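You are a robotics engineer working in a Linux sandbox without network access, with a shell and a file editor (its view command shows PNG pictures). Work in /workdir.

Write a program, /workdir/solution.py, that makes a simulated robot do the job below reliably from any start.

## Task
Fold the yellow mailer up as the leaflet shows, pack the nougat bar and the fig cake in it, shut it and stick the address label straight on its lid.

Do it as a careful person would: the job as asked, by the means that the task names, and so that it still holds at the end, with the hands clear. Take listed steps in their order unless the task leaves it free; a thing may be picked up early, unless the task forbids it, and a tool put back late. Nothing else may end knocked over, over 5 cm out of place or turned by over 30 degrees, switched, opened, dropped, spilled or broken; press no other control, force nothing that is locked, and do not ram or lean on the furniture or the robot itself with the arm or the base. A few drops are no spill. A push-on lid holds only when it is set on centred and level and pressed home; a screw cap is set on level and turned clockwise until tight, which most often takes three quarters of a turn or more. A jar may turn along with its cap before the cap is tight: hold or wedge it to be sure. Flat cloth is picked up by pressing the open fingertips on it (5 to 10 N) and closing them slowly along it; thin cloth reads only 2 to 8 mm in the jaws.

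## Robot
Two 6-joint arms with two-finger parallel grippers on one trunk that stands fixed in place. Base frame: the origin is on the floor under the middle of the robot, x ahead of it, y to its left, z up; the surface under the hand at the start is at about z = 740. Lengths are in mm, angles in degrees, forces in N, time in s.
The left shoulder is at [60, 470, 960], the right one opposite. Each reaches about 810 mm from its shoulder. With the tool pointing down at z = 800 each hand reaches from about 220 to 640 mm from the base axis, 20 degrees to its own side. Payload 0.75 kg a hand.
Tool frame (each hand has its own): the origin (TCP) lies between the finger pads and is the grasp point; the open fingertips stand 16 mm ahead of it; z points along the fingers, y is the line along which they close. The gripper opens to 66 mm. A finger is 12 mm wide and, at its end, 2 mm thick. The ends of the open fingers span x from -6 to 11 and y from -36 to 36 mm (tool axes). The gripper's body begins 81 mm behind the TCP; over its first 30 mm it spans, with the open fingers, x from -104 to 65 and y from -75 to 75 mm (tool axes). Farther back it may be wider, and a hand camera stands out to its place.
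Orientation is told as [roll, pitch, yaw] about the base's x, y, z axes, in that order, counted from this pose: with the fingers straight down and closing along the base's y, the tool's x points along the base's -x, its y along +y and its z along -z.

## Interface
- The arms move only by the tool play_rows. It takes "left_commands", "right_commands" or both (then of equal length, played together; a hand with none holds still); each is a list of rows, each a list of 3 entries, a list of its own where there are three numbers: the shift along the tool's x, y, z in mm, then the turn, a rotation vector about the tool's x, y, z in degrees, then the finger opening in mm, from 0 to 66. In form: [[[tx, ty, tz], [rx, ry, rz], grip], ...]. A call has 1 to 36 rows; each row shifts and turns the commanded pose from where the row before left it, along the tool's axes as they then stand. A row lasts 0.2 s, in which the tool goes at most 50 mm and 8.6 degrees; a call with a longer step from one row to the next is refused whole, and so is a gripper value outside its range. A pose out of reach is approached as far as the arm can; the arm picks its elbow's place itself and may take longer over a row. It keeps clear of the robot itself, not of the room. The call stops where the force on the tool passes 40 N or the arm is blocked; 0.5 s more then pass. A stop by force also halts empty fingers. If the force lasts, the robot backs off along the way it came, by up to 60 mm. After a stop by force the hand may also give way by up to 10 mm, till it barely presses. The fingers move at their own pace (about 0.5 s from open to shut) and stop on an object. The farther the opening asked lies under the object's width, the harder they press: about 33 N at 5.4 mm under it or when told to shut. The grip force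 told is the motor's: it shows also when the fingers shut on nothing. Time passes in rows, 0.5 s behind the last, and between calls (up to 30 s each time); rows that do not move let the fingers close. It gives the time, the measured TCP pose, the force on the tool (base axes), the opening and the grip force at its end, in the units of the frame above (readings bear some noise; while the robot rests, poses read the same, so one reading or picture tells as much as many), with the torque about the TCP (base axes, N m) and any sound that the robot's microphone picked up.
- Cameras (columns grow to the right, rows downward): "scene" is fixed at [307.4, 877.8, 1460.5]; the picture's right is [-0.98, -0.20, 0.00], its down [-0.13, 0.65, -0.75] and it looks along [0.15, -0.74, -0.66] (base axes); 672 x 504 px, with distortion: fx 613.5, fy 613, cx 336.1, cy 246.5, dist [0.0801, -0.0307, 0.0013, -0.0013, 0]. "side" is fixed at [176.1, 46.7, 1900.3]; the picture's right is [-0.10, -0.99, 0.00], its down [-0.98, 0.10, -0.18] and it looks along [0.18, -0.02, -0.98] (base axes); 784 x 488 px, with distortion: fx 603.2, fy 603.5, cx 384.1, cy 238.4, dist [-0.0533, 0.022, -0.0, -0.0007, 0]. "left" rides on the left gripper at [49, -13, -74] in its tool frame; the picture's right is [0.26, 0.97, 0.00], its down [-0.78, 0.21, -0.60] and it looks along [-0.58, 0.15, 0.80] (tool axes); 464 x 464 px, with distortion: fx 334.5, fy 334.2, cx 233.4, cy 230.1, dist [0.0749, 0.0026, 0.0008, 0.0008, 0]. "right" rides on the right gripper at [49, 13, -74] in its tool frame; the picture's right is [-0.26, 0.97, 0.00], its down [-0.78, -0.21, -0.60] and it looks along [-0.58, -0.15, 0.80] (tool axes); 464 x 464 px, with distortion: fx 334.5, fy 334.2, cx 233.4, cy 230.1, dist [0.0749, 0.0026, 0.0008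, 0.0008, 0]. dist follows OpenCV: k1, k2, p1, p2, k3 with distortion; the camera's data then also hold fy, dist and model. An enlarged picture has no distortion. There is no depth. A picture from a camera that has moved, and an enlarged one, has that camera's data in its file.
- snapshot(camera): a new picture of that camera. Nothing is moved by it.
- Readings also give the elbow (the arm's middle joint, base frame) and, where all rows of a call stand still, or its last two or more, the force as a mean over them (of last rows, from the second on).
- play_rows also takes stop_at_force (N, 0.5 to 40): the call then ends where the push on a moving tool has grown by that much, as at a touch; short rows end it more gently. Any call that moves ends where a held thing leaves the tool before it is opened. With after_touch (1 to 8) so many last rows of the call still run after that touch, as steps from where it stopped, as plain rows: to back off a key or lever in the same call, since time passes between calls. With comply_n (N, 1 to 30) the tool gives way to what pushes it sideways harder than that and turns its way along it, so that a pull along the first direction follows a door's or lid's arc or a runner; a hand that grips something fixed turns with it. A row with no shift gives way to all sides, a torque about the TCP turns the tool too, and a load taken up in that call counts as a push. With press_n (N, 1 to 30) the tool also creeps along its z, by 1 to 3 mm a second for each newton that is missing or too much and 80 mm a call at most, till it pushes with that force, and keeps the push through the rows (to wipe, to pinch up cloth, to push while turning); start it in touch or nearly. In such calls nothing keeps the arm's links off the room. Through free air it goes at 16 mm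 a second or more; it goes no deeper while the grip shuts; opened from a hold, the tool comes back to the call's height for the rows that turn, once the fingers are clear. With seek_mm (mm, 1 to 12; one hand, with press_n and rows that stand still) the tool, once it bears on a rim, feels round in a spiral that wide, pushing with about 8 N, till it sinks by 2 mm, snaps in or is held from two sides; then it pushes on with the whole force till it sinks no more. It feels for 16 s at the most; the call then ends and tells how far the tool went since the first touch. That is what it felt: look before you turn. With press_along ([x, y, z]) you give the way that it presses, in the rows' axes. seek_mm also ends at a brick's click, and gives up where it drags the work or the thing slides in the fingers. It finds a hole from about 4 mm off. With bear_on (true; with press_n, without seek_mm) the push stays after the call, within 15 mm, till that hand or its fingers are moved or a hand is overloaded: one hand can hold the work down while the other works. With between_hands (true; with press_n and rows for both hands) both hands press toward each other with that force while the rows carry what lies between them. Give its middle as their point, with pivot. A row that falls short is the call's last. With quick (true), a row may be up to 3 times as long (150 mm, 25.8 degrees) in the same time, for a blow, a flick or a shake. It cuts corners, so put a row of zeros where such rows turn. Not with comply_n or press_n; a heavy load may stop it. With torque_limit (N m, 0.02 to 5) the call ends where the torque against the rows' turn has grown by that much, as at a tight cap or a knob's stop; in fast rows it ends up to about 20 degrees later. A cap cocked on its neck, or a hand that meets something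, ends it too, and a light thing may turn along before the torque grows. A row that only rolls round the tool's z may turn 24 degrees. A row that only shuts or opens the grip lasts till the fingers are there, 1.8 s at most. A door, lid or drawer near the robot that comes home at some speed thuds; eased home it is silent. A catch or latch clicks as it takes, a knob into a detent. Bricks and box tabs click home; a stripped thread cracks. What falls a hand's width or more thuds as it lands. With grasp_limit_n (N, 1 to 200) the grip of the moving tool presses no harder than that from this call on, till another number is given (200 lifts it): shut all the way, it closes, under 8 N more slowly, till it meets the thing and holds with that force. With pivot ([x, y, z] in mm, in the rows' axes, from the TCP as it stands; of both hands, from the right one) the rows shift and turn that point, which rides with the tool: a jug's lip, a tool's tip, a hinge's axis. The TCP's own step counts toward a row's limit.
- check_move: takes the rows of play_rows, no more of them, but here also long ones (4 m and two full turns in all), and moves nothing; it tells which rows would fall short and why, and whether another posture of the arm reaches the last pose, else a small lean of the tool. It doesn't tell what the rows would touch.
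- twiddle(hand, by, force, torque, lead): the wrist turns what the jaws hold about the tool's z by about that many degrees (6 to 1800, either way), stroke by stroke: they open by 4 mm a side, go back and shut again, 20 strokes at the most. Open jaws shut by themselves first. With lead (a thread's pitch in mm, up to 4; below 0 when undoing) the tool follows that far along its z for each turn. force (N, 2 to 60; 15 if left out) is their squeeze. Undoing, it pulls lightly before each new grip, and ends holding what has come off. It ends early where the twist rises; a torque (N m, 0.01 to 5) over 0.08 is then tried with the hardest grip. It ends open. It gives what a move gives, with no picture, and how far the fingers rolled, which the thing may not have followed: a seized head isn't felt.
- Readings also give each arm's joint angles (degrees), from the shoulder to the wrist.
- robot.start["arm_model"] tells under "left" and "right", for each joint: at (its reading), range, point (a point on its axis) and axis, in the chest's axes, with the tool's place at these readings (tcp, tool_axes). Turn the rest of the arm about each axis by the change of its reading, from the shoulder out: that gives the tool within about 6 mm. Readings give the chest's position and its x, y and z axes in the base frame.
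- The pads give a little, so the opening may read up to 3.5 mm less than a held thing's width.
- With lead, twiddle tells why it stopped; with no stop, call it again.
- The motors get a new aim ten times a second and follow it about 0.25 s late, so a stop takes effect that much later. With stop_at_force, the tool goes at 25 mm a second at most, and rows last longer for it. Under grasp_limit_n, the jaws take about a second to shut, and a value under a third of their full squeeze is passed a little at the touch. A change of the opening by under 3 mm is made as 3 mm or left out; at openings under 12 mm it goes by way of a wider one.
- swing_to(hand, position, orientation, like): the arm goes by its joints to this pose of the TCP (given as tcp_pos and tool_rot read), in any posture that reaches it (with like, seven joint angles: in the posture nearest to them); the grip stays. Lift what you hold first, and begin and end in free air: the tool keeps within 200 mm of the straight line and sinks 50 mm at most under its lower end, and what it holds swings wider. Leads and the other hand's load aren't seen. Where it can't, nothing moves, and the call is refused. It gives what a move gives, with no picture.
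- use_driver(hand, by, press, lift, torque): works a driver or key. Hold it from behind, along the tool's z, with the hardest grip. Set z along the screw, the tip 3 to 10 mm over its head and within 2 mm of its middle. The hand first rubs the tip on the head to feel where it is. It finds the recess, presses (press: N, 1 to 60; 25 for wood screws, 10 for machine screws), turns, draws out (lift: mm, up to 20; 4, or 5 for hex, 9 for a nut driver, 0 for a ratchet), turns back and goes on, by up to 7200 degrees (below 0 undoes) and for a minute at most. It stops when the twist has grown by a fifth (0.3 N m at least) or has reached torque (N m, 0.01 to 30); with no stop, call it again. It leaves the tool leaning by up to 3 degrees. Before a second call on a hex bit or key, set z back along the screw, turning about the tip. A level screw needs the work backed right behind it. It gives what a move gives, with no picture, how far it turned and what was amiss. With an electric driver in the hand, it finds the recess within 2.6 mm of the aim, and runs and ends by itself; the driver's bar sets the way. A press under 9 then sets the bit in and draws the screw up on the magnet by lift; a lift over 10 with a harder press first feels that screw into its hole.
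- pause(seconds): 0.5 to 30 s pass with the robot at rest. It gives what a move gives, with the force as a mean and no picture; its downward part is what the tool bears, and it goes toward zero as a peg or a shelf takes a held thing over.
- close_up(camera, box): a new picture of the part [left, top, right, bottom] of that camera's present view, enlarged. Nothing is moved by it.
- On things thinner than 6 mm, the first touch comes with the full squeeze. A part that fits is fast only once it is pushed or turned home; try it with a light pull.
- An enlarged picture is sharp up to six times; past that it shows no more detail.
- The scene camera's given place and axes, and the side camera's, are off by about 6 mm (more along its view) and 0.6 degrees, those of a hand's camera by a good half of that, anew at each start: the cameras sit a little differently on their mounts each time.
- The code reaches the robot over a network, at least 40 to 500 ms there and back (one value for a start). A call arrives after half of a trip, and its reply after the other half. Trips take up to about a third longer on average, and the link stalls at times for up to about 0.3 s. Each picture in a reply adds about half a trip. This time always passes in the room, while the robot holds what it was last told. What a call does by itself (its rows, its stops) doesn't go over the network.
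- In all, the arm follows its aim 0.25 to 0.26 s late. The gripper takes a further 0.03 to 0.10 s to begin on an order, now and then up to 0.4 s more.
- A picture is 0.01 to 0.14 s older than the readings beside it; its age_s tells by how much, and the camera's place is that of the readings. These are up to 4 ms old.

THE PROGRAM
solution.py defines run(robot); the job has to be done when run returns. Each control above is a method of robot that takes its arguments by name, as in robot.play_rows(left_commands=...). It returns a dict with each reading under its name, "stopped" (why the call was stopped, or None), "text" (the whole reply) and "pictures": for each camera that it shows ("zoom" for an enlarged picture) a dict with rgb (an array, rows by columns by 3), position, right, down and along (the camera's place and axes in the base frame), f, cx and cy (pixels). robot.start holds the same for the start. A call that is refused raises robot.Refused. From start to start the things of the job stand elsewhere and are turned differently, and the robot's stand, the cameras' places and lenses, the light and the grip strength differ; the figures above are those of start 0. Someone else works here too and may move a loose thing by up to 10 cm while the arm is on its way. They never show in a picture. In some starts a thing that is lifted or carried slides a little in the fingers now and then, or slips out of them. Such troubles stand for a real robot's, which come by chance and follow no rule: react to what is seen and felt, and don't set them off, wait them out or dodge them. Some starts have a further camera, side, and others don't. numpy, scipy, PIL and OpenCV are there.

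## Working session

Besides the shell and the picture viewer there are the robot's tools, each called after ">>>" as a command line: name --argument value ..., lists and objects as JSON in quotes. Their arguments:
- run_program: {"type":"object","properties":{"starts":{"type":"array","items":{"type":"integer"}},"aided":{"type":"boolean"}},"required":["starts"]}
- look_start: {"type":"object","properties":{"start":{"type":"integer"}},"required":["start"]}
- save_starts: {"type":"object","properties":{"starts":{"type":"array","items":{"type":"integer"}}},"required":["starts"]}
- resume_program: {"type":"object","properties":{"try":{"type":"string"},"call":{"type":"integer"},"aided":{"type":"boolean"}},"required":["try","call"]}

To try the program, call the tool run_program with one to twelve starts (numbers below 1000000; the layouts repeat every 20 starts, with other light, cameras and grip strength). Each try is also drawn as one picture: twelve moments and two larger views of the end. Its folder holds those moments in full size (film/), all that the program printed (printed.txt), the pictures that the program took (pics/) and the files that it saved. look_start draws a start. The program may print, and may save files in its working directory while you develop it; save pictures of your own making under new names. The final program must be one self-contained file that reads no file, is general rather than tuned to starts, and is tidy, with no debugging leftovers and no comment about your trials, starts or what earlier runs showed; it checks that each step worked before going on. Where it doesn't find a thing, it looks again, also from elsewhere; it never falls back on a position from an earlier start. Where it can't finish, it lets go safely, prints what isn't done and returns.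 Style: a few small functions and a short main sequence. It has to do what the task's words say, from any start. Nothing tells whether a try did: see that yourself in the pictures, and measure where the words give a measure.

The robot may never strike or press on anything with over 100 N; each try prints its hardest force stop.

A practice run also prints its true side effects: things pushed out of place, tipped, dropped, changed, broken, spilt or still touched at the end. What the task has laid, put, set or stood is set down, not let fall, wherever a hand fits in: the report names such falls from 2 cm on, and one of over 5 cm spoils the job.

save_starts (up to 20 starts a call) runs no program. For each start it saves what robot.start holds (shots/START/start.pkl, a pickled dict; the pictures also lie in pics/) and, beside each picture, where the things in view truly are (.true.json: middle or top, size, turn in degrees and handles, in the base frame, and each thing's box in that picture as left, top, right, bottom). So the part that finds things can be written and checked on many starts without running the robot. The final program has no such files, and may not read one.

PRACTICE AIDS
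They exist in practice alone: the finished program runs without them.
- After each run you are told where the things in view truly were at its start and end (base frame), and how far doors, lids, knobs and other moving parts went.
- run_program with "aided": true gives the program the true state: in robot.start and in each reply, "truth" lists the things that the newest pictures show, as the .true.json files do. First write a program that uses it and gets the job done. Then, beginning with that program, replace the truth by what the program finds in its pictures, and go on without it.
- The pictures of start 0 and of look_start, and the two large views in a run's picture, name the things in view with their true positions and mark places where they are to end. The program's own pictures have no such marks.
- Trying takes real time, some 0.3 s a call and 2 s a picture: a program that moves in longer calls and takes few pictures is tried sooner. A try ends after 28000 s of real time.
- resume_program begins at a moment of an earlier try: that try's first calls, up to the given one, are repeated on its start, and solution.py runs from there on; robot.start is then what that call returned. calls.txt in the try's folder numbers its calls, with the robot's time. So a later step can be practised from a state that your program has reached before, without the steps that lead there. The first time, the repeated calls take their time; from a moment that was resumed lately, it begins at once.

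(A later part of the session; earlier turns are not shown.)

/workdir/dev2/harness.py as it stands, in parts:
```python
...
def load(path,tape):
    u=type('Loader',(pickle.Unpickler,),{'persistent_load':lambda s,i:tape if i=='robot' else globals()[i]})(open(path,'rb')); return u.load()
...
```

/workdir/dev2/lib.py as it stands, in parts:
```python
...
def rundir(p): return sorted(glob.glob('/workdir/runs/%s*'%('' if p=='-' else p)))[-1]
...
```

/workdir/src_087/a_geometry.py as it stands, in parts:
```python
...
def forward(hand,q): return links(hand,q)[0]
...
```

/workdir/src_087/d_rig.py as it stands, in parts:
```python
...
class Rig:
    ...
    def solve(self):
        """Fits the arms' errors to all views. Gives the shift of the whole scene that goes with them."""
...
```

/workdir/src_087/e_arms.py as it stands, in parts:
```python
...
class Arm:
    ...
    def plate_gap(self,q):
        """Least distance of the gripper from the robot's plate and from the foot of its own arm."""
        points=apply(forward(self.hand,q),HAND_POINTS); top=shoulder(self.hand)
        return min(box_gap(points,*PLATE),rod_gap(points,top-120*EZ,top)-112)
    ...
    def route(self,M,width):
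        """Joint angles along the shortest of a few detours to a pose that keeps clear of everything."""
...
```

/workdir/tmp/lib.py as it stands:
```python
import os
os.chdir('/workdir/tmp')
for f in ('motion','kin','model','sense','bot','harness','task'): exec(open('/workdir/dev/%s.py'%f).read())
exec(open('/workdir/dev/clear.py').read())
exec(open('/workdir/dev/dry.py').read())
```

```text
truly, at the start (base frame, mm): yellow mailer middle [352.0, 33.0, 741.0], turned -171.0 degrees; nougat bar middle [372.0, 493.0, 748.0], turned -62.0 degrees; yellow mailer inside top [353.0, 29.0, 743.0], turned -171.0 degrees; fig cake middle [391.0, 321.0, 749.0], turned -119.0 degrees; address label middle [344.0, -318.0, 816.0], turned -85.0 degrees; yellow mailer back wall middle [365.0, -55.0, 741.0], turned to -0.0 degrees (shut 90.0, open 0.0); yellow mailer right back ear middle [245.0, -71.0, 741.0], turned to 0.0 degrees (shut 90.0, open 0.0); yellow mailer lid middle [378.0, -140.0, 741.0], turned to -0.0 degrees (shut 90.0, open 0.0); yellow mailer right outer wall middle [225.0, 14.0, 741.0], turned to -0.0 degrees (shut 90.0, open 0.0); yellow mailer left back ear middle [485.0, -35.0, 741.0], turned to 0.0 degrees (shut 90.0, open 0.0); yellow mailer right lid wing middle [271.0, -158.0, 741.0], turned to 0.0 degrees (shut 90.0, open 0.0); yellow mailer front wall middle [339.0, 120.0, 741.0], turned to 0.0 degrees (shut 90.0, open 0.0); yellow mailer left outer wall middle [478.0, 52.0, 741.0], turned to -0.0 degrees (shut 90.0, open 0.0); yellow mailer right wall top middle [193.0, 9.0, 741.0], turned to 0.0 degrees (shut 90.0, open 0.0); yellow mailer left lid wing middle [486.0, -125.0, 741.0], turned to 0.0 degrees (shut 90.0, open 0.0); yellow mailer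 left wall top middle [511.0, 57.0, 741.0], turned to 0.0 degrees (shut 90.0, open 0.0)
truly, at the end (base frame, mm): yellow mailer middle [400.0, 82.0, 741.0], turned -93.0 degrees; nougat bar middle [378.0, 82.0, 751.0], turned 87.0 degrees; yellow mailer inside top [404.0, 81.0, 743.0], turned -93.0 degrees; fig cake middle [430.0, 82.0, 752.0], turned -93.0 degrees; address label middle [399.0, 82.0, 800.0], turned -92.0 degrees; label feeder middle [399.0, -314.0, 777.0], turned -84.0 degrees; yellow mailer left wall top middle [405.0, 177.0, 800.0], turned to 92.8 degrees (shut 90.0, open 0.0); yellow mailer left front ear middle [372.0, 178.0, 770.0], turned to 89.5 degrees (shut 90.0, open 0.0); yellow mailer left outer wall middle [405.0, 180.0, 771.0], turned to 89.5 degrees (shut 90.0, open 0.0); yellow mailer left inner wall middle [405.0, 173.0, 771.0], turned to 86.5 degrees (shut 90.0, open 0.0); yellow mailer left lid wing middle [405.0, 167.0, 776.0], turned to 93.7 degrees (shut 90.0, open 0.0); yellow mailer left back ear middle [437.0, 175.0, 769.0], turned to 89.5 degrees (shut 90.0, open 0.0); yellow mailer front wall middle [341.0, 85.0, 771.0], turned to 89.3 degrees (shut 90.0, open 0.0); yellow mailer tuck flap middle [344.0, 85.0, 770.0], turned to 88.3 degrees (shut 90.0, open 0.0); yellow mailer lid middle [400.0, 82.0, 798.0], turned to 91.2 degrees (shut 90.0, open 0.0)
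truly, parts that move: yellow mailer back wall turns from 90 (shut) to 0 (open) degrees: -0 at the start, -0 to 106.7 on the way, 91.1 at the end; yellow mailer right back ear turns from 90 (shut) to 0 (open) degrees: 0 at the start, 0 to 157.2 on the way, 89.5 at the end; yellow mailer lid turns from 90 (shut) to 0 (open) degrees: -0 at the start, -3.1 to 91.5 on the way, 91.2 at the end; yellow mailer right outer wall turns from 90 (shut) to 0 (open) degrees: -0 at the start, -0 to 90.4 on the way, 89.5 at the end; yellow mailer left back ear turns from 90 (shut) to 0 (open) degrees: 0 at the start, 0 to 142.6 on the way, 89.5 at the end; yellow mailer right lid wing turns from 90 (shut) to 0 (open) degrees: 0 at the start, -1.5 to 172 on the way, 93.5 at the end; yellow mailer front wall turns from 90 (shut) to 0 (open) degrees: 0 at the start, 0 to 141 on the way, 89.3 at the end; yellow mailer left outer wall turns from 90 (shut) to 0 (open) degrees: -0 at the start, -0 to 90.5 on the way, 89.5 at the end

start 190: the program ran to its end; ended at 812 s after 425 calls; force stops 4, the hardest at 52 N; side effects: none; picture: runs/087_start190/film.png
truly, at the start (base frame, mm): yellow mailer middle [360.0, 169.0, 741.0], turned 174.0 degrees; nougat bar middle [460.0, 310.0, 748.0], turned -13.0 degrees; yellow mailer inside top [359.0, 165.0, 743.0], turned 174.0 degrees; fig cake middle [487.0, 407.0, 749.0], turned -175.0 degrees; address label middle [468.0, -319.0, 816.0], turned -58.0 degrees; yellow mailer front wall middle [369.0, 257.0, 741.0], turned to 0.0 degrees (shut 90.0, open 0.0); yellow mailer right front ear middle [248.0, 269.0, 741.0], turned to -0.0 degrees (shut 90.0, open 0.0); yellow mailer lid middle [341.0, -5.0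, 741.0], turned to -0.0 degrees (shut 90.0, open 0.0); yellow mailer left front ear middle [489.0, 243.0, 741.0], turned to -0.0 degrees (shut 90.0, open 0.0); yellow mailer right lid wing middle [233.0, 5.0, 741.0], turned to 0.0 degrees (shut 90.0, open 0.0); yellow mailer right outer wall middle [232.0, 183.0, 741.0], turned to -0.0 degrees (shut 90.0, open 0.0); yellow mailer back wall middle [350.0, 81.0, 741.0], turned to -0.0 degrees (shut 90.0, open 0.0); yellow mailer tuck flap middle [332.0, -88.0, 741.0], turned to -0.0 degrees (shut 90.0, open 0.0); yellow mailer right wall top middle [200.0, 186.0, 741.0], turned to -0.0 degrees (shut 90.0, open 0.0); yellow mailer right back ear middle [230.0, 95.0, 741.0], turned to 0.0 degrees (shut 90.0, open 0.0); yellow mailer right inner wall middle [167.0, 189.0, 741.0], turned to -0.0 degrees (shut 90.0, open 0.0)
truly, at the end (base frame, mm): yellow mailer middle [395.0, 88.0, 741.0], turned -94.0 degrees; nougat bar middle [460.0, 310.0, 748.0], turned -13.0 degrees; yellow mailer inside top [399.0, 88.0, 743.0], turned -94.0 degrees; fig cake middle [487.0, 407.0, 749.0], turned -175.0 degrees; address label middle [468.0, -319.0, 816.0], turned -58.0 degrees; yellow mailer left lid wing middle [462.0, 192.0, 859.0], turned to 0.1 degrees (shut 90.0, open 0.0); yellow mailer left wall top middle [402.0, 183.0, 801.0], turned to 86.0 degrees (shut 90.0, open 0.0); yellow mailer left front ear middle [368.0, 186.0, 770.0], turned to 89.5 degrees (shut 90.0, open 0.0); yellow mailer left outer wall middle [402.0, 186.0, 771.0], turned to 89.5 degrees (shut 90.0, open 0.0); yellow mailer left inner wall middle [401.0, 179.0, 772.0], turned to 93.3 degrees (shut 90.0, open 0.0); label feeder middle [517.0, -288.0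, 777.0], turned -58.0 degrees; yellow mailer left back ear middle [435.0, 181.0, 770.0], turned to 89.5 degrees (shut 90.0, open 0.0); yellow mailer tuck flap middle [454.0, 84.0, 941.0], turned to 0.0 degrees (shut 90.0, open 0.0); yellow mailer front wall middle [335.0, 93.0, 771.0], turned to 88.4 degrees (shut 90.0, open 0.0); yellow mailer lid middle [454.0, 84.0, 858.0], turned to 0.6 degrees (shut 90.0, open 0.0); yellow mailer right inner wall middle [385.0, -41.0, 811.0], turned to 13.0 degrees (shut 90.0, open 0.0)
truly, parts that move: yellow mailer front wall turns from 90 (shut) to 0 (open) degrees: 0 at the start, 0 to 141 on the way, 88.4 at the end; yellow mailer right front ear turns from 90 (shut) to 0 (open) degrees: -0 at the start, -6.9 to 157.4 on the way, 83.6 at the end; yellow mailer lid turns from 90 (shut) to 0 (open) degrees: -0 at the start, -1.4 to 1.2 on the way, 0.6 at the end; yellow mailer left front ear turns from 90 (shut) to 0 (open) degrees: -0 at the start, -6.9 to 141.6 on the way, 89.5 at the end; yellow mailer right lid wing turns from 90 (shut) to 0 (open) degrees: 0 at the start, -1.1 to 1.6 on the way, 0.8 at the end; yellow mailer right outer wall turns from 90 (shut) to 0 (open) degrees: -0 at the start, -0 to 90.4 on the way, 33 at the end; yellow mailer back wall turns from 90 (shut) to 0 (open) degrees: -0 at the start, -0 to 105.6 on the way, 89.4 at the end; yellow mailer tuck flap turns from 90 (shut) to 0 (open) degrees: -0 at the start, -0 to -0 on the way, 0 at the end
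survey: stopped in row 31 (right hand): the arm was blocked; the commanded pose is now the measured one
right side: the mailer is not where it should be
right side: the right hand cannot reach [429.  16. 771.]
right side: stopped in row 6 (right hand): the force on the tool passed its limit at 52 N (the readings are from after the stop); the commanded pose is now the measured one
right side: stopped in row 2 (right hand): the force on the tool passed its limit at 40 N (the readings are from after the stop); the commanded pose is now the measured one
right side: stopped in row 8 (right hand): the force on the tool passed its limit at 40 N (the readings are from after the stop); the commanded pose is now the measured one
right side: stopped in row 6 (right hand): the force on the tool passed its limit at 40 N (the readings are from after the stop); the commanded pose is now the measured one

start 183: the program ran to its end; ended at 904 s after 586 calls; force stops 2, the hardest at 40 N; side effects: none; picture: runs/087_start183/film.png
truly, at the start (base frame, mm): yellow mailer middle [233.0, 138.0, 741.0], turned -81.0 degrees; nougat bar middle [449.0, 485.0, 748.0], turned -53.0 degrees; yellow mailer inside top [237.0, 138.0, 743.0], turned -81.0 degrees; fig cake middle [238.0, 419.0, 749.0], turned -154.0 degrees; address label middle [465.0, -336.0, 816.0], turned -73.0 degrees; yellow mailer right outer wall middle [253.0, 11.0, 741.0], turned to -0.0 degrees (shut 90.0, open 0.0); yellow mailer right back ear middle [338.0, 32.0, 741.0], turned to 0.0 degrees (shut 90.0, open 0.0); yellow mailer right wall top middle [259.0, -21.0, 741.0], turned to 0.0 degrees (shut 90.0, open 0.0); yellow mailer right inner wall middle [264.0, -53.0, 741.0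], turned to 0.0 degrees (shut 90.0, open 0.0); yellow mailer back wall middle [320.0, 152.0, 741.0], turned to -0.0 degrees (shut 90.0, open 0.0); yellow mailer right lid wing middle [425.0, 59.0, 741.0], turned to 0.0 degrees (shut 90.0, open 0.0); yellow mailer lid middle [406.0, 166.0, 741.0], turned to -0.0 degrees (shut 90.0, open 0.0); yellow mailer left lid wing middle [390.0, 273.0, 741.0], turned to 0.0 degrees (shut 90.0, open 0.0); yellow mailer left back ear middle [299.0, 271.0, 741.0], turned to 0.0 degrees (shut 90.0, open 0.0); yellow mailer left outer wall middle [212.0, 264.0, 741.0], turned to -0.0 degrees (shut 90.0, open 0.0); yellow mailer left inner wall middle [202.0, 328.0, 741.0], turned to 0.0 degrees (shut 90.0, open 0.0)
truly, at the end (base frame, mm): yellow mailer middle [405.0, 93.0, 741.0], turned -95.0 degrees; nougat bar middle [382.0, 95.0, 751.0], turned 85.0 degrees; yellow mailer inside top [409.0, 92.0, 743.0], turned -95.0 degrees; fig cake middle [437.0, 89.0, 752.0], turned -95.0 degrees; address label middle [403.0, 93.0, 800.0], turned -93.0 degrees; yellow mailer left wall top middle [413.0, 187.0, 800.0], turned to 92.5 degrees (shut 90.0, open 0.0); yellow mailer left front ear middle [380.0, 190.0, 770.0], turned to 89.5 degrees (shut 90.0, open 0.0); yellow mailer left outer wall middle [413.0, 191.0, 771.0], turned to 89.5 degrees (shut 90.0, open 0.0); yellow mailer left lid wing middle [412.0, 179.0, 776.0], turned to 91.5 degrees (shut 90.0, open 0.0); yellow mailer left inner wall middle [412.0, 184.0, 771.0], turned to 86.8 degrees (shut 90.0, open 0.0); yellow mailer left back ear middle [445.0, 185.0, 769.0], turned to 89.5 degrees (shut 90.0, open 0.0); yellow mailer front wall middle [346.0, 98.0, 771.0], turned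 to 89.3 degrees (shut 90.0, open 0.0); yellow mailer tuck flap middle [349.0, 97.0, 770.0], turned to 88.1 degrees (shut 90.0, open 0.0); yellow mailer lid middle [405.0, 93.0, 798.0], turned to 91.4 degrees (shut 90.0, open 0.0); label feeder middle [521.0, -319.0, 777.0], turned -73.0 degrees; yellow mailer back wall middle [463.0, 88.0, 771.0], turned to 90.9 degrees (shut 90.0, open 0.0)
truly, parts that move: yellow mailer right outer wall turns from 90 (shut) to 0 (open) degrees: -0 at the start, -0 to 90.4 on the way, 89.5 at the end; yellow mailer right back ear turns from 90 (shut) to 0 (open) degrees: 0 at the start, 0 to 161.6 on the way, 89.5 at the end; yellow mailer right wall top turns from 90 (shut) to 0 (open) degrees: 0 at the start, -0.1 to 99.1 on the way, 86.9 at the end; yellow mailer right inner wall turns from 90 (shut) to 0 (open) degrees: 0 at the start, 0 to 110 on the way, 92.4 at the end; yellow mailer back wall turns from 90 (shut) to 0 (open) degrees: -0 at the start, -0 to 106.6 on the way, 90.9 at the end; yellow mailer right lid wing turns from 90 (shut) to 0 (open) degrees: 0 at the start, 0 to 172 on the way, 91.8 at the end; yellow mailer lid turns from 90 (shut) to 0 (open) degrees: -0 at the start, -10 to 91.5 on the way, 91.4 at the end; yellow mailer left lid wing turns from 90 (shut) to 0 (open) degrees: 0 at the start, 0 to 172 on the way, 91.5 at the end
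right wing: stopped in row 2 (right hand): the force on the tool passed its limit at 40 N (the readings are from after the stop); the commanded pose is now the measured one

start 184: the program ran to its end; ended at 938 s after 583 calls; force stops 0; side effects: none; picture: runs/087_start184/film.png
truly, at the start (base frame, mm): yellow mailer middle [346.0, 89.0, 741.0], turned -155.0 degrees; nougat bar middle [496.0, 336.0, 748.0], turned 102.0 degrees; yellow mailer inside top [348.0, 86.0, 743.0], turned -155.0 degrees; fig cake middle [253.0, 360.0, 749.0], turned -156.0 degrees; address label middle [246.0, -306.0, 816.0], turned -71.0 degrees; yellow mailer left front ear middle [419.0, 220.0, 741.0], turned to -0.0 degrees (shut 90.0, open 0.0); yellow mailer front wall middle [308.0, 169.0, 741.0], turned to 0.0 degrees (shut 90.0, open 0.0); yellow mailer right back ear middle [273.0, -41.0, 741.0], turned to 0.0 degrees (shut 90.0, open 0.0); yellow mailer right outer wall middle [230.0, 35.0, 741.0], turned to -0.0 degrees (shut 90.0, open 0.0); yellow mailer left outer wall middle [462.0, 144.0, 741.0], turned to -0.0 degrees (shut 90.0, open 0.0); yellow mailer left wall top middle [492.0, 158.0, 741.0], turned to 0.0 degrees (shut 90.0, open 0.0); yellow mailer right wall top middle [200.0, 21.0, 741.0], turned to 0.0 degrees (shut 90.0, open 0.0); yellow mailer back wall middle [384.0, 9.0, 741.0], turned to -0.0 degrees (shut 90.0, open 0.0); yellow mailer left inner wall middle [521.0, 171.0, 741.0], turned to 0.0 degrees (shut 90.0, open 0.0); yellow mailer right inner wall middle [171.0, 7.0, 741.0], turned to 0.0 degrees (shut 90.0, open 0.0); yellow mailer right lid wing middle [323.0, -117.0, 741.0], turned to 0.0 degrees (shut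 90.0, open 0.0)
truly, at the end (base frame, mm): yellow mailer middle [404.0, 89.0, 741.0], turned -92.0 degrees; yellow mailer inside top [408.0, 89.0, 743.0], turned -92.0 degrees; fig cake middle [435.0, 88.0, 752.0], turned -90.0 degrees; address label middle [405.0, 88.0, 800.0], turned -91.0 degrees; yellow mailer left wall top middle [407.0, 184.0, 801.0], turned to 85.4 degrees (shut 90.0, open 0.0); label feeder middle [297.0, -286.0, 777.0], turned -69.0 degrees; yellow mailer left outer wall middle [407.0, 187.0, 771.0], turned to 89.5 degrees (shut 90.0, open 0.0); yellow mailer left back ear middle [440.0, 183.0, 769.0], turned to 89.5 degrees (shut 90.0, open 0.0); yellow mailer left lid wing middle [407.0, 175.0, 776.0], turned to 93.0 degrees (shut 90.0, open 0.0); yellow mailer left inner wall middle [407.0, 180.0, 772.0], turned to 93.9 degrees (shut 90.0, open 0.0); yellow mailer left front ear middle [374.0, 185.0, 770.0], turned to 89.5 degrees (shut 90.0, open 0.0); yellow mailer lid middle [405.0, 89.0, 798.0], turned to 91.5 degrees (shut 90.0, open 0.0); leaflet middle [724.0, 311.0, 873.0], turned -90.0 degrees; yellow mailer back wall middle [463.0, 87.0, 771.0], turned to 90.8 degrees (shut 90.0, open 0.0); yellow mailer tuck flap middle [348.0, 91.0, 770.0], turned to 88.1 degrees (shut 90.0, open 0.0); yellow mailer front wall middle [345.0, 91.0, 771.0], turned to 89.3 degrees (shut 90.0, open 0.0)
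truly, parts that move: yellow mailer left front ear turns from 90 (shut) to 0 (open) degrees: -0 at the start, -7.3 to 140.4 on the way, 89.5 at the end; yellow mailer front wall turns from 90 (shut) to 0 (open) degrees: 0 at the start, 0 to 141.4 on the way, 89.3 at the end; yellow mailer right back ear turns from 90 (shut) to 0 (open) degrees: 0 at the start, 0 to 158.9 on the way, 89.5 at the end; yellow mailer right outer wall turns from 90 (shut) to 0 (open) degrees: -0 at the start, -0 to 90.4 on the way, 89.6 at the end; yellow mailer left outer wall turns from 90 (shut) to 0 (open) degrees: -0 at the start, -0 to 90.5 on the way, 89.5 at the end; yellow mailer left wall top turns from 90 (shut) to 0 (open) degrees: 0 at the start, 0 to 98.3 on the way, 85.4 at the end; yellow mailer right wall top turns from 90 (shut) to 0 (open) degrees: 0 at the start, 0 to 99.9 on the way, 93.9 at the end; yellow mailer back wall turns from 90 (shut) to 0 (open) degrees: -0 at the start, -0 to 106.4 on the way, 90.8 at the end
nougat: the nougat bar is not in the fingers
```

```bash
cd /workdir; sed -n '1,12p' runs/087_start190/notes.txt | cut -c1-230; echo ...; sed -n '/^== slide/,$p' runs/087_start190/notes.txt | cut -c1-250 | head -70
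```

```text
== survey #0 t 0.0 wall 0 pic 0 rows 0 cpu 1
 . restated left #1  L e[0 0 0] w65.9 g0 R e[0 0 0] w65.9 g0  None
 . restated right #3  R e[0 0 0] w65.9 g0  None
TEXT []
 . restated left #5   None
 . restated right #6  R e[-2 -1  9] w65.9 g0  None
TROUBLE stopped in row 31 (right hand): the arm was blocked; the commanded pose is now the measured one #6 
TEXT ['right hand out of reach, approached as far as the arm can: row 1 (row 1: joint 3, 5 at its end (1 is at the shoulder); short by 7.0 mm and 1.0 degrees)']
 . restated left #12   None
 . restated right #13  R e[-3 -1 10] w65.9 g0  None
 . restated left #15   None
 . restated right #16   None
...
== slide #226 t 415.4 wall 1307 pic 130 rows 1128 cpu 43
look slid #231 scleri 0.82 [392  96   0 -89] e[-5 -3  0] front=88 back=88
== right ears #231 t 420.1 wall 1329 pic 135 rows 1145 cpu 44
 . ear in #234 front=88 back=87 feR=157 L e[ 4 -2  1] w8.6 g21 R e[ 3 -1  0] w0.0 g16 
   rivals [np.float64(77.2), np.float64(81.1)]
   rivals [np.float64(160.2), np.float64(156.9)]
look front ear #242 scri 0.82 [392  98   0 -89] e[-5 -1  0] front=88 back=88 feR=82
 . ear in #245 front=88 back=87 beR=160 feR=82 L e[ 4 -2  1] w8.6 g21 R e[-1  0  0] w0.0 g16 
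look back ear #250 scri 0.73 [392  97   0 -89] e[-5 -2  0] front=88 back=88 beR=83? feR=83
== right side #250 t 464.3 wall 1487 pic 144 rows 1292 cpu 47
 . tipped #252 front=88 back=87 L e[ 0  1 -4] w8.6 g21 R e[ 0  0 -1] w0.0 g16 
 . at edge #253 front=88 back=87 L e[ 0  1 -4] w8.6 g21 R e[-1  1  0] w0.0 g16 
 . lowered #254 ouR=46 toR=10 inR=9 beR=84 feR=84 L e[1 3 0] w8.6 g21 R e[ 0 -2  0] w0.0 g16 
 . half #255 ouR=56 toR=6 inR=5 beR=85 feR=86 L e[1 3 0] w8.6 g21 R e[ 1 -2 -1] w0.0 g16 
look half #257 scri 0.67 [389 102   0 -89] e[-5 -2  0] front=88 back=88 ouR=69(56)? toR=10(6)? inR=8? beR=82(85) feR=81(86)
 . up #258 front=88 ouR=90 toR=29 inR=11 beR=90 feR=90 L e[2 2 0] w8.6 g21 R e[ 2 -2  1] w0.0 g16 
look up #260 scri 0.57 [390 102   0 -90] e[-4 -1  0] front=88 back=88 ouR=91 toR=31? inR=10? beR=90 feR=90
 . open #261 front=88 ouR=90 toR=33 inR=9 beR=90 feR=90 L e[2 2 0] w8.6 g21 R e[3 0 2] w65.9 g0 
 . over #262 front=88 ouR=90 toR=44 inR=11 beR=90 feR=90 L e[2 2 0] w8.6 g21 R e[0 0 0] w65.9 g0 
 . upright #263 front=88 ouR=90 toR=60 inR=10 beR=90 feR=90 L e[2 2 0] w8.6 g21 R e[-4  2 -1] w38.9 g0 
 . flat #264 front=88 ouR=90 toR=99 inR=11 beR=90 feR=90 L e[2 2 0] w8.6 g21 R e[-2  1 -3] w33.8 g1 
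 . locked #265 front=88 ouR=90 toR=99 inR=57 beR=90 feR=90 L e[2 2 0] w8.6 g21 R e[ -3  -3 -10] w31.0 g0 
 . swung #266 front=88 ouR=89 toR=98 inR=48 beR=89 feR=89 L e[3 0 0] w8.6 g21 R e[ -2  -5 -11] w46.1 g1 
look swung #267 sc 0.49 [390 100   0 -90] e[-5 -1  0] front=88? back=88 ouR=91? toR=98? inR=24(48)? beR=90 feR=90
TROUBLE the mailer is not where it should be #267 front=88 ouR=89 toR=98 inR=48 beR=89 feR=89
look again #277 scri 0.85 [391  93   0 -89] e[-6 -2  0] front=89 back=88 ouR=52 toR=67? inR=17? beR=90(85) feR=90(85)
 . half #280 ouR=64 toR=66 inR=28 beR=86 feR=87 L e[ 2 -1  0] w8.6 g21 R e[-4  1 -5] w0.0 g17 
look half #282 scri 0.71 [392  95   0 -89] e[-5  0  0] front=88 back=88 ouR=63 toR=72(66)? inR=21(28)? beR=90(87) feR=90(87)
 . up #283 front=88 ouR=63 toR=77 inR=37 beR=94 feR=89 L e[ 2 -1 -1] w8.6 g21 R e[-1 -2 -4] w0.0 g16 
look up #285 scri 0.67 [391  94   0 -89] e[-6 -1  0] front=88 back=88 ouR=92(63) toR=67(77)? inR=17(37)? beR=90(94) feR=90
 . open #286 front=87 ouR=61 toR=74 inR=41 beR=87 feR=86 L e[ 2 -1 -1] w8.6 g21 R e[ 2 -1 -4] w65.9 g0 
 . over #287 front=87 ouR=62 toR=74 inR=41 beR=86 feR=86 L e[ 2 -1 -1] w8.6 g21 R e[-2 -1 -4] w58.0 g1 
 . upright #288 front=88 ouR=61 toR=73 inR=38 beR=86 feR=86 L e[ 2 -1 -1] w8.6 g21 R e[-4  0  0] w35.3 g1 
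 . flat #289 front=89 ouR=62 toR=67 inR=49 beR=93 feR=90 L e[ 2 -1 -1] w8.6 g20 R e[-3  1  2] w33.8 g3 
 . locked #290 front=89 ouR=64 toR=65 inR=52 beR=99 feR=96 L e[ 2 -1 -1] w8.6 g21 R e[-3  1  7] w32.8 g1 
 . swung #291 front=88 ouR=65 toR=62 inR=55 beR=108 feR=93 L e[ 1  0 -3] w9.7 g20 R e[-2  0  9] w46.4 g3 
look swung #293 scri 0.68 [403  99   0 -81] e[-6 -1  0] front=87 back=88 ouR=92(65) toR=96(62)? inR=22(55)? beR=90(108) feR=90
 . deep #294 front=88 ouR=73 toR=67 inR=48 beR=131 feR=88 L e[ 2  4 -5] w12.2 g21 R e[ 5  5 28] w50.0 g0 
 . rolled #295 front=87 ouR=74 toR=60 inR=56 beR=131 feR=105 L e[ 2  4 -5] w12.6 g22 R e[ 3 11 36] w38.2 g21 
 . home #296 front=87 ouR=74 toR=53 inR=63 beR=130 feR=106 L e[ 2  4 -5] w13.0 g21 R e[ 1 14 39] w37.8 g21 
 . rock 3 0 #297 front=87 ouR=73 toR=62 inR=53 beR=89 feR=105 L e[ 2  4 -5] w13.0 g21 R e[ 1 14 38] w35.6 g18  tab 51.6 53.9 to 62.5 f 87.4
 . rock 6 0 #298 front=87 ouR=72 toR=65 inR=50 beR=89 feR=104 L e[ 2  4 -5] w13.0 g21 R e[ 3 13 38] w29.5 g21  tab 52.2 54.5 to 65.0 f 87.4
 . rock 9 0 #299 front=87 ouR=71 toR=67 inR=48 beR=89 feR=102 L e[ 2  4 -5] w13.0 g21 R e[ 4 12 39] w26.6 g21  tab 52.8 55.2 to 67.0 f 87.2
 . rock 12 0 #300 front=87 ouR=71 toR=71 inR=44 beR=89 feR=101 L e[ 2  4 -5] w13.0 g21 R e[ 4 12 39] w24.5 g21  tab 53.2 56.3 to 70.7 f 86.9
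 . rock 0 3 #301 front=87 ouR=74 toR=36 inR=82 beR=89 feR=99 L e[ 2  5 -5] w13.3 g21 R e[ 6 13 40] w22.7 g21  tab 54.2 51.8 to 36.5 f 86.6
 . rock -7 3 #302 front=86 ouR=74 toR=35 inR=84 beR=89 feR=97 L e[ 2  5 -5] w13.3 g21 R e[ 6 13 41] w21.6 g21  tab 54.6 51.7 to 35.0 f 86.5
 . rock 0 0 #303 front=86 ouR=71 toR=54 inR=63 beR=89 feR=96 L e[ 2  5 -5] w13.3 g21 R e[ 6 11 42] w17.3 g21  tab 54.7 54.7 to 53.6 f 86.1
 . rock 6 0 #305 front=86 ouR=70 toR=62 inR=53 beR=89 feR=96 L e[ 2  5 -5] w13.3 g22 R e[ 6  9 43] w15.1 g6  tab 54.4 57.0 to 62.0 f 85.9
look tabs #307 scri 0.75 [421 115   0 -69] e[-6 -1  0] front=87 back=91 ouR=70 toR=88(62)? inR=82(53)? beR=90 feR=90(96)
TROUBLE the right hand cannot reach [429.  16. 771.] #308 front=86 ouR=70 toR=62 inR=53 beR=88 feR=96
look again #318 scri 0.78 [ 356   92    0 -109] e[-5 -1  0] front=88 back=91 ouR=51 toR=87? inR=82? beR=90 feR=90(84)
TEXT []
 . restated left #321 ouR=46 toR=89 inR=29 beR=87 feR=91 L e[0 0 0] w8.6 g21 R e[ 2  4 42] w45.0 g1  None
 . restated right #322 ouR=46 toR=84 inR=34 beR=87 feR=89 L e[0 0 0] w8.6 g21 R e[0 0 0] w44.6 g0  None
TROUBLE stopped in row 6 (right hand): the force on the tool passed its limit at 52 N (the readings are from after the stop); the commanded pose is now the measured one #322 ouR=46 toR=84 inR=34 beR=87 feR=89
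look again #332 scri 0.81 [389  95   0 -91] e[-5 -2  0] front=89 back=90 ouR=44 toR=50? inR=41? beR=90(86) feR=90(84)
 . half #335 ouR=60 toR=71 inR=34 beR=88 feR=86 L e[-3  2 -6] w8.6 g21 R e[-3  2 -6] w0.0 g11 
look half #337 scri 0.77 [389  94   0 -90] e[-5 -3  1] front=87 back=89 ouR=64(60) toR=51(71)? inR=42(34)? beR=90 feR=90(86)
 . up #338 front=88 ouR=60 toR=72 inR=44 beR=93 feR=99 L e[-3  2 -6] w8.6 g21 R e[-1 -3 -4] w0.0 g12 
look up #340 scri 0.68 [388  96   0 -90] e[-6 -1  1] front=88 back=89 ouR=88(60)? toR=50(72)? inR=40(44)? beR=90(94) feR=90(99)
 . open #341 front=87 ouR=59 toR=68 inR=49 beR=88 feR=91 L e[-3  2 -6] w8.6 g20 R e[ 5 -1 -4] w65.9 g1 
 . over #342 front=87 ouR=59 toR=68 inR=48 beR=88 feR=87 L e[-3  2 -6] w8.6 g21 R e[ 0 -1 -3] w57.6 g1 
 . upright #343 front=87 ouR=59 toR=68 inR=48 beR=88 feR=89 L e[-3  2 -6] w8.6 g21 R e[-4  2 -2] w34.2 g0 
 . flat #344 front=87 ouR=62 toR=55 inR=63 beR=88 feR=98 L e[-3  2 -7] w8.6 g21 R e[-3  5  8] w32.0 g2 
 . locked #345 front=88 ouR=62 toR=55 inR=63 beR=88 feR=99 L e[-3  2 -6] w8.6 g21 R e[-3  5 14] w31.0 g0 
 . swung #346 front=88 ouR=64 toR=53 inR=65 beR=88 feR=105 L e[-4  2 -7] w9.7 g21 R e[ 2  2 14] w46.8 g3 
look swung #348 scri 0.62 [402 102   0 -82] e[-6  0  0] front=87 back=90 ouR=92(64) toR=89(53)? inR=32(65)? beR=90 feR=90(105)
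 . deep #349 front=87 ouR=76 toR=56 inR=57 beR=89 feR=131 L e[-2  7 -8] w11.2 g21 R e[ 2  8 29] w50.0 g0 
 . rolled #350 front=87 ouR=77 toR=42 inR=72 beR=89 feR=130 L e[-2  7 -8] w11.5 g21 R e[ 0 13 37] w40.7 g21 
TEXT []
```

```bash
cd /workdir && cat src/h_hold.py src/j_sides.py
```

```text
class End:
    """The mailer as one hand has it before it: that hand's end is +x, so that one set of moves serves both."""
    def __init__(self,bench,hand):
        self.bench=bench; self.hand=hand; self.near=bench.arms[hand]; self.far=bench.arms[HANDS[hand=='left']]
        self.flip=np.diag([-SIDE[hand],1,1,1.]); self.flip_tool=np.diag([1,-SIDE[hand],1,1.])
    def other(self): return End(self.bench,self.far.hand)
    def name(self,panel): return panel if panel in PANELS else f'{self.hand} {panel}'
    def named(self,**angles): return {self.name(panel):angle for panel,angle in angles.items()}
    def __getitem__(self,panel): return self.bench.mailer.angles[self.name(panel)]
    def __setitem__(self,panel,angle): self.bench.mailer.bend(self.name(panel),angle)
    def panel(self,panel): return self.flip@panel_poses(self.bench.mailer.angles)[self.name(panel)]@self.flip
    def local(self,M): return inv(self.bench.mailer.pose@self.flip)@M@self.flip_tool
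    def aim(self,M,grip=None,force=NO_FORCE):
        """The aim in the base frame for a tool pose and a force in this end's frame."""
        frame=self.bench.mailer.pose@self.flip; return Aim(frame@M@self.flip_tool,grip,frame[:3,:3]@force)
class Hold:
    """A hand's pinch on one panel of the mailer."""
    def __init__(self,end,panel,grasp=None):
        self.end=end; self.panel=panel; self.grasp=grasp; end.near.hold=self
        if grasp is None: self.renew()
    def renew(self): self.grasp=inv(self.end.panel(self.panel))@self.end.local(self.end.near.aim())
    def pose(self): return self.end.aim(self.end.panel(self.panel)@self.grasp).pose
def pinch(x,y,heading,camera_side):
    """Tool pose that takes the flat blank by its faces at x, y."""
    return tip([x,y,CARD/2],axes(Rz(heading)@EX,x=camera_side*Rz(heading)@EY))
def shut_on(end,panel,grasp=None):
    """Shuts the fingers on a panel, and makes sure by their opening that they have it."""
    arm=end.near; least,most=(6,12) if panel=='outer' else (1,4.5); arm.set_grip(0); tr(end.bench,'pinched '+panel)
    if not least<arm.width()<most: raise Trouble(f'the {arm.hand} hand missed the {panel} panel')
    Hold(end,panel,grasp)
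def take(end,panel,grasp):
    """Goes to a panel along the fingers and pinches it. The grasp is the tool's pose on the flat blank."""
    arm=end.near; around=end.aim(end.panel(panel)@grasp,30)
    arm.travel(Aim(around.pose@shift(0,0,-72),30)); arm.go(around,step=15); arm.settle(); shut_on(end,panel,grasp)
def let_go(arm,width=26,distance=70):
    arm.hold=None; arm.unload(); arm.set_grip(width); arm.back_off(distance)
def carry(bench,where=None,press=3,step=12,turn=4,wait=0,along=dict,**angles):
    """Moves the mailer to a pose and its creases to some angles; the hands that pinch it go along."""
    mailer=bench.mailer; start=mailer.pose; where=start if where is None else where
    holders=[arm for arm in bench.arms.values() if arm.hold]; bends={name:(mailer.angles[name],angle) for name,angle in angles.items()}
    distance,angle=apart(start,where); count=int(max(distance/step,(angle+max([abs(b-a) for a,b in bends.values()],default=0))/turn))+1
    def aims(share):
        mailer.pose=blend(start,where,share)
        for name,(a,b) in bends.items(): mailer.bend(name,a+(b-a)*share)
        return {arm:Aim(arm.hold.pose(),0,-press*EZ) for arm in holders}|along()
    bench.follow(aims,np.arange(1,count+1)/count,wait=wait)
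    for arm in holders:
        if arm.width()<.8: arm.hold=None; raise Trouble(f'the mailer slipped out of the {arm.hand} hand')
def fold_ear(end,wall,farthest):
    """Pushes the ear of the front or back wall in, and beyond, so that it stays there."""
    bench=end.bench; arm=end.near; ear=wall+' ear'; sign=1 if wall=='back' else -1; slant=cos_sin(end[wall])[0]
    def aims(angle):
        end[ear]=np.clip(angle,0,178); by=lambda *values:np.interp(angle,[0,60,90,160],values); height=by(21,22,23,23)
        R=Rz(sign*by(5,-2,-6,-18 if wall=='back' else -9))@Ry(by(52,55,58,62))@axes(-EZ,x=EX)
        point=[95,59-CARD/2+height*slant,height]+Rz(-angle)@[by(42,41,40,37),by(10,5,5,4),0]
        return {arm:end.aim(tip(point*[1,sign,1],R),0)}
    before=end[ear]; start=aims(min(before,60)-18)[arm].pose; end[ear]=before
    arm.travel(Aim(shift(0,0,75)@start@shift(0,0,-35),0)); arm.go(Aim(shift(0,0,20)@start@shift(0,0,-15)),Aim(start),step=15)
    bench.follow(aims,np.ravel(between([[min(before,60)-18],[farthest]],8)),wait=1); tr(bench,'ear in')
    bench.follow(aims,np.ravel(between([[farthest],[72]],6))); end[ear]=80; arm.back_off(30); arm.rise(60)
    bench.look(ear,or_else=[end.named(**{ear:0})],spare=arm)
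def under_side(end):
    """Gets a finger under the side's flaps while the other hand tips the mailer, and keeps it under their edge as it is set down."""
    bench=end.bench; arm=end.near; flat=bench.mailer.pose; frame=flat@end.flip; by_back_wall=end.far.hold.panel=='back'
    if by_back_wall: y,height,tipped=24,16,flat@about([0,-59,0],Rx(36))
    else: y,height,tipped=0,72,shift(0,0,52)@frame@about([-100,0,0],Ry(-12))@end.flip
    def at(x,z): return Aim(frame@tip([x,y,z],Ry(42)@axes(-EZ,x=-EY))@end.flip_tool,0)
    def under_edge():
        x,_,z=apply(inv(frame)@bench.mailer.pose@end.flip,[98,y*1.5,0]); return {arm:at(x+np.sqrt(121**2-(height+30-z)**2)-12,height)}
    arm.travel(at(255,height+60)); carry(bench,tipped,2,wait=1,**{'back':76} if by_back_wall else {}); tr(bench,'tipped')
    arm.go(at(234,height),under_edge()[arm],step=12); tr(bench,'at edge')
    carry(bench,flat,10,step=8,along=under_edge,**{'back':80} if by_back_wall else {}); tr(bench,'lowered')
    return [(8,2,2,35,y,42,0,0,0,0),(30,4,4,24,y-10,42,0,0,0,0)] if by_back_wall else [(50,5,5,22,y,42,0,0,0,0)]
def lean_back_wall(bench,angle):
    """Keeps a held back wall a little short of upright: leaning in, it would get under the side wall's top."""
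    if any(arm.hold and arm.hold.panel=='back' for arm in bench.arms.values()): carry(bench,press=12,back=angle)
def roll_side(end):
    """Raises the outer wall and rolls the inner one over the ears, with one finger holding the front wall upright.

    A key gives the three creases' angles; where the finger is on the inner wall; the hand's leans, turn and opening; and its push.
    """
    bench=end.bench; arm=end.near; slip=0; front_is_loose=end.far.hold.panel=='back'; sprung=end['top'],end['inner']
    def aims(key):
        end['outer'],top,inner,radius,y,outward,forward,yaw,width,force=key; end['top'],end['inner']=np.maximum((top,inner),sprung)
        flap=end.panel('inner'); R=Ry(outward)@Rx(forward)@Rz(-yaw)@axes(-EZ,x=-EY); force=max(force,6*(end['top']>top+15))
        return {arm:end.aim(tip(apply(flap,[164+radius,y+slip,-1.5]),R,-width/2),width,force*flap[:3,2])}
    def spanning(top,inner,radius,y,reach,height,force):
        """The key at which the second finger is so far in front of the first, and at this height."""
        top_now,inner_now=np.maximum((top,inner),sprung); drop=61.6+6.8*cos_sin(top_now)[0]+radius*cos_sin(top_now+inner_now)[0]-height
        return 90,top,inner,radius,y,4,np.degrees(np.arctan2(drop,reach)),-92,min(np.hypot(drop,reach),66),force
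    def move(tag,*more,wait=1):
        keys.extend(more); bench.follow(aims,between(keys,[5,6,6,4,6,6,6,7,6,4]),wait=wait); del keys[:-1]; tr(bench,tag)
    if end['outer']<25: keys=under_side(end)
    else:
        keys=[(end['outer']-15,*sprung,20,-6,48,0,0,0,0)]; start=aims(keys[0])[arm]
        arm.travel(Aim(shift(0,0,30)@start.pose@shift(0,0,-40),0)); arm.go(start,step=15)
    move('half',(60,8,6,17,-6,48,0,0,0,0)); bench.look('half',or_else=[end.named(outer=0,top=0,inner=0)])
    if end['outer']<40: raise Trouble('the side flaps slipped off the finger')
    if front_is_loose: lean_back_wall(bench,85); bench.look('wall')
    move('up',(78,16,8,19,-40,30,8,-30,0,0),(90,31,10,19,-44,6,8,-92,0,3))
    for ear in ('front ear','back ear'): bench.mailer.bend(end.name(ear),90,2)
    bench.look('up')
    move('open',spanning(32,10,18,-44,66,68,3),wait=3); move('over',spanning(33 if front_is_loose else 42,10,18,-43,53,41,3)); end['front']=88
    move('upright',spanning(40 if front_is_loose else 54,11,17,-34,29.3,47,3))
    if front_is_loose:
        bench.look('upright',or_else=[{'front':55}]); lean_back_wall(bench,86.5)
        if end['front']<67: raise Trouble('the finger missed the front wall')
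        slip=np.interp(end['front'],[72,80,83,87,92],[4,1.5,0,0,-4.5])
    for _ in range(3):
        move('flat',spanning(60,12,17,-34,29,46,4),spanning(88,12,16,-34,28.8,41.3,7))
        if not front_is_loose: break
        end['front']=87; bench.look('flat')
        if 82.5<end['front']<90.3: break
        slip+=np.clip(87-end['front'],-3.5,3.5); move('eased',spanning(50,12,17,-34,29,46,1))
    move('locked',spanning(98,18,18,-34,29.2,40,10)); slip=0
    move('swung',spanning(98,20,20,-34,54,37,8),(90,98,22,20,-32,4,12,-140,56,8),(90,98,24,20,-30,10,10,-180,45,7)); bench.look('swung'); lean_back_wall(bench,86)
    move('deep',(90,92,40,32,-30,8,8,-180,52,3),(90,90,50,45,-30,6,6,-180,52,2)); move('rolled',(90,88,72,46,-28,3,4,-180,27,1)); move('home',(90,88,82,46,-26,0,2,-180,17,0))
def astride(end,x,height,tilt,width,force=0): return end.aim(tip([x,-26,height],Ry(tilt)@Rx(2)@axes(-EZ,x=EY)),width,-force*EZ)
def seat_tabs(end):
    """Clamps the rolled wall and rocks the hand, bearing down more each time, till the tabs click into the base."""
    bench=end.bench; arm=end.near; bench.heard=''
    def rock(tilt,x=95,force=0,width=0):
        arm.go(astride(end,x,17,tilt,width,force),turn=2,wait=1); tr(bench,'rock %d %d'%(tilt,force),tabs(end))
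    for tilt in (3,6,9,12): rock(tilt,90+tilt/3)
    for force,tilt in ((3,-7),(6,-9),(10,-12),(14,-15)):
        rock(0,force=force); rock(tilt,force=force)
        if 'click' in bench.heard: break
        rock(0); arm.set_grip(12.5); rock(6,width=12.5); bench.look('tabs'); lean_back_wall(bench,85); arm.set_grip(0)
    else: raise Trouble(f'the tabs of the {end.hand} wall do not click')
    end['top']=end['inner']=90; arm.unload(); arm.set_grip(30); arm.back_off(70); bench.look('rolled')
def fold_side(end):
    arm=end.near
    if end['top']+end['inner']<160: roll_side(end)
    else: arm.travel(astride(end,92,85,0,40)); arm.go(astride(end,92,17,0,40),step=12); arm.settle()
    seat_tabs(end)
def press_top(end):
    """Presses the rolled wall down, so that its tabs go home."""
    def at(height,force=0): return end.aim(tip([92,-15,height],axes(-EZ,x=EY)),0,-force*EZ)
    arm=end.near; arm.go(at(75),at(68)); arm.settle(); arm.go(at(62),at(62,18),step=4,wait=1); tr(end.bench,'pressed'); arm.go(at(62),at(100))
    for panel in ('outer','top','inner','front ear','back ear','front','back'): end.bench.mailer.bend(end.name(panel),90,.5 if ' ' in end.name(panel) else 1.5)
def take_side(end):
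    """This hand takes hold of its finished side wall, and the other one lets go."""
    take(end,'outer',inv(end.panel('outer'))@tip([94.8,-20,18],Rx(6)@axes(-EZ,x=EY)))
    if end.far.hold: let_go(end.far,30,25); end.far.rise(60); end.far.back_off(45); end.far.park()
    end.bench.look('holds side')
def slide_to(bench,x,y):
    for arm in bench.arms.values():
        if not arm.hold: arm.park()
    carry(bench,on_table(x,y,-90)); carry(bench,press=12,wait=1); bench.look('slid')
```

```bash
cd /workdir && head -20 runs/087_start190/calls.txt; cat > tmp/t6.py <<'E'
import sys,re; sys.path.insert(0,'/workdir/dev2')
from lib import *
b,n,st=load(rundir('087_start190')+'/at_survey.pkl',None)
for k in st:
    if 'tcp_pos' in k or 'joint' in k or 'tool_rot' in k: print(k,st[k])
for h,arm in b.arms.items():
    print(h,'rest',arm.rest[:3,3],arm.solve(arm.rest).round())
    path=arm.route(arm.rest,66)
    for q in path[::4]: print(q.round(),forward(h,q)[:3,3].round(),round(arm.plate_gap(q)))
    if h=='left': arm.q=path[-1]
E
python3 tmp/t6.py; sed -n '/^== right wing/,/^== right hold/p' runs/087_start183/notes.txt | cut -c1-200 | head -24
```

```text
1 0.9 s swing_to
2 4.0 s play_rows
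3 5.0 s swing_to
4 12.4 s play_rows
5 13.3 s swing_to
6 14.6 s swing_to
7 15.4 s play_rows
8 16.9 s play_rows
9 17.8 s play_rows
10 19.2 s play_rows
11 20.2 s play_rows
12 21.0 s swing_to
13 22.2 s swing_to
14 29.6 s play_rows
15 30.4 s swing_to
16 31.3 s swing_to
17 31.6 s close_up
18 31.8 s snapshot
19 32.1 s snapshot
20 34.2 s close_up
left_tcp_pos [335.1, 337.5, 995.3]
left_tool_rot [0.2, 0.4, -0.1]
left_joint angles [25.7, -8.4, 0.0, 111.9, 0.1, 76.9, 25.5]
right_tcp_pos [289.8, 9.7, 1048.3]
right_tool_rot [-0.3, 0.1, 0.0]
right_joint angles [64.4, 50.6, 0.0, 10.9, 0.0, 118.8, 64.3]
left rest [ 250.  420. 1000.] [  6. -34. 133.   9.  77. -67.]
[ 24. -11. 114.   1.  77.  18.] [329. 347. 998.] 142
[ 17. -19. 121.   4.  77. -13.] [ 302.  381. 1004.] 110
[ 11. -27. 127.   7.  77. -44.] [ 273.  406. 1004.] 78
right rest [ 250. -420. 1000.] [  6. -34. 133.   9.  77. -67.]
[ 63.  48.  15.   0. 118.  60.] [ 303.   -1. 1055.] 230
[ 55.  37.  31.   1. 112.  43.] [ 347.  -53. 1079.] 273
[ 47.  26.  46.   3. 107.  26.] [ 375. -115. 1095.] 300
[ 40.  15.  62.   4. 101.   9.] [ 385. -182. 1102.] 310
[32.  4. 78.  5. 96. -7.] [ 378. -250. 1098.] 269
[ 25.  -7.  93.   6.  91. -24.] [ 355. -312. 1084.] 214
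[ 17. -18. 109.   7.  85. -41.] [ 319. -364. 1058.] 155
[  9. -28. 125.   9.  80. -58.] [ 274. -405. 1022.] 84
== right wing #285 t 486.5 wall 1646 pic 129 rows 1452 cpu 56
 . wing 8 #288 front=89 wiR=7 L e[-1  1 -1] w8.2 g33 R e[1 1 0] w19.8 g0  [393.2  90.9] -91 -91.0
 . wing 20 #289 front=89 wiR=14 L e[-1  1 -1] w8.2 g33 R e[-2  1 -1] w19.7 g0  [392.9  90.8] -91 -91.0
 . wing 32 #290 front=89 wiR=21 L e[-1  1 -1] w8.2 g33 R e[-2  0  0] w19.6 g0  [392.6  90.8] -91 -91.0
 . wing 44 #291 front=89 wiR=33 L e[-1  1 -1] w8.2 g33 R e[-3  2  1] w24.4 g0  [392.4  90.7] -91 -92.0
 . wing 56 #292 front=89 wiR=44 L e[-1  1 -1] w8.2 g33 R e[-3  1  1] w29.1 g0  [392.2  90.7] -91 -92.0
 . wing 68 #293 front=89 wiR=48 L e[-1  1 -1] w8.2 g33 R e[2 0 6] w31.9 g0  [392.2  90.8] -91 -92.0
 . wing 80 #294 front=89 wiR=53 L e[-1  1 -1] w8.2 g33 R e[ 4 -2  2] w31.9 g0  [392.2  90.8] -91 -92.0
 . wing 92 #295 front=89 wiR=60 L e[-1  1 -1] w8.2 g33 R e[ 7 -4  0] w31.7 g0  [392.5  90.9] -91 -92.0
 . wing 104 #296 front=89 wiR=62 L e[-1  1 -1] w8.5 g33 R e[10 -6  0] w31.6 g0  [392.7  91.5] -91 -92.0
 . wing 116 #297 front=89 wiR=67 L e[-1  3 -1] w8.9 g33 R e[11 -8  0] w31.5 g0  [393.1  92.7] -91 -92.0
 . wing 128 #298 front=89 wiR=46 L e[ 0  3 -2] w9.1 g33 R e[ 14 -10   1] w25.9 g0  [394.4  93.4] -90 -91.0
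 . wing 140 #299 front=89 wiR=46 L e[ 0  5 -2] w9.1 g33 R e[ 15 -11   2] w21.8 g0  [396.3  95.4] -89 -89.0
 . wing 152 #300 front=89 wiR=48 L e[ 0  7 -2] w9.3 g33 R e[ 15 -12   1] w16.8 g0  [398.7  98.1] -88 -87.0
 . wing 164 #301 front=89 wiR=47 L e[ 1  8 -2] w9.5 g33 R e[ 16 -13   0] w11.0 g0  [400.1 100.2] -88 -84.0
 . wing flat #302 front=89 wiR=45 L e[ 1  9 -2] w9.8 g33 R e[ 14 -10  -1] w0.0 g27 
TEXT []
 . restated left #305 front=89 lid=-6 wiR=27 L e[0 0 0] w9.2 g33 R e[-22  20 -26] w32.8 g0  None
 . restated right #306 front=89 lid=-6 wiR=27 L e[-1  0  0] w9.1 g34 R e[0 0 0] w32.8 g0  None
TROUBLE stopped in row 2 (right hand): the force on the tool passed its limit at 40 N (the readings are from after the stop); the commanded pose is now the measured one #306 front=89 lid=-6 wiR=27
TEXT []
 . restated left #312 front=89 wiR=30 L e[0 0 0] w8.4 g32 R e[-18  14 -35] w48.7 g0  None
 . restated right #313 front=89 wiR=30 L e[0 0 0] w8.4 g32 R e[0 0 0] w48.7 g0  None
look again #318 scri 0.89 [396  92   0 -88] e[-3  2  1] front=89 back=88 wiR=27
```

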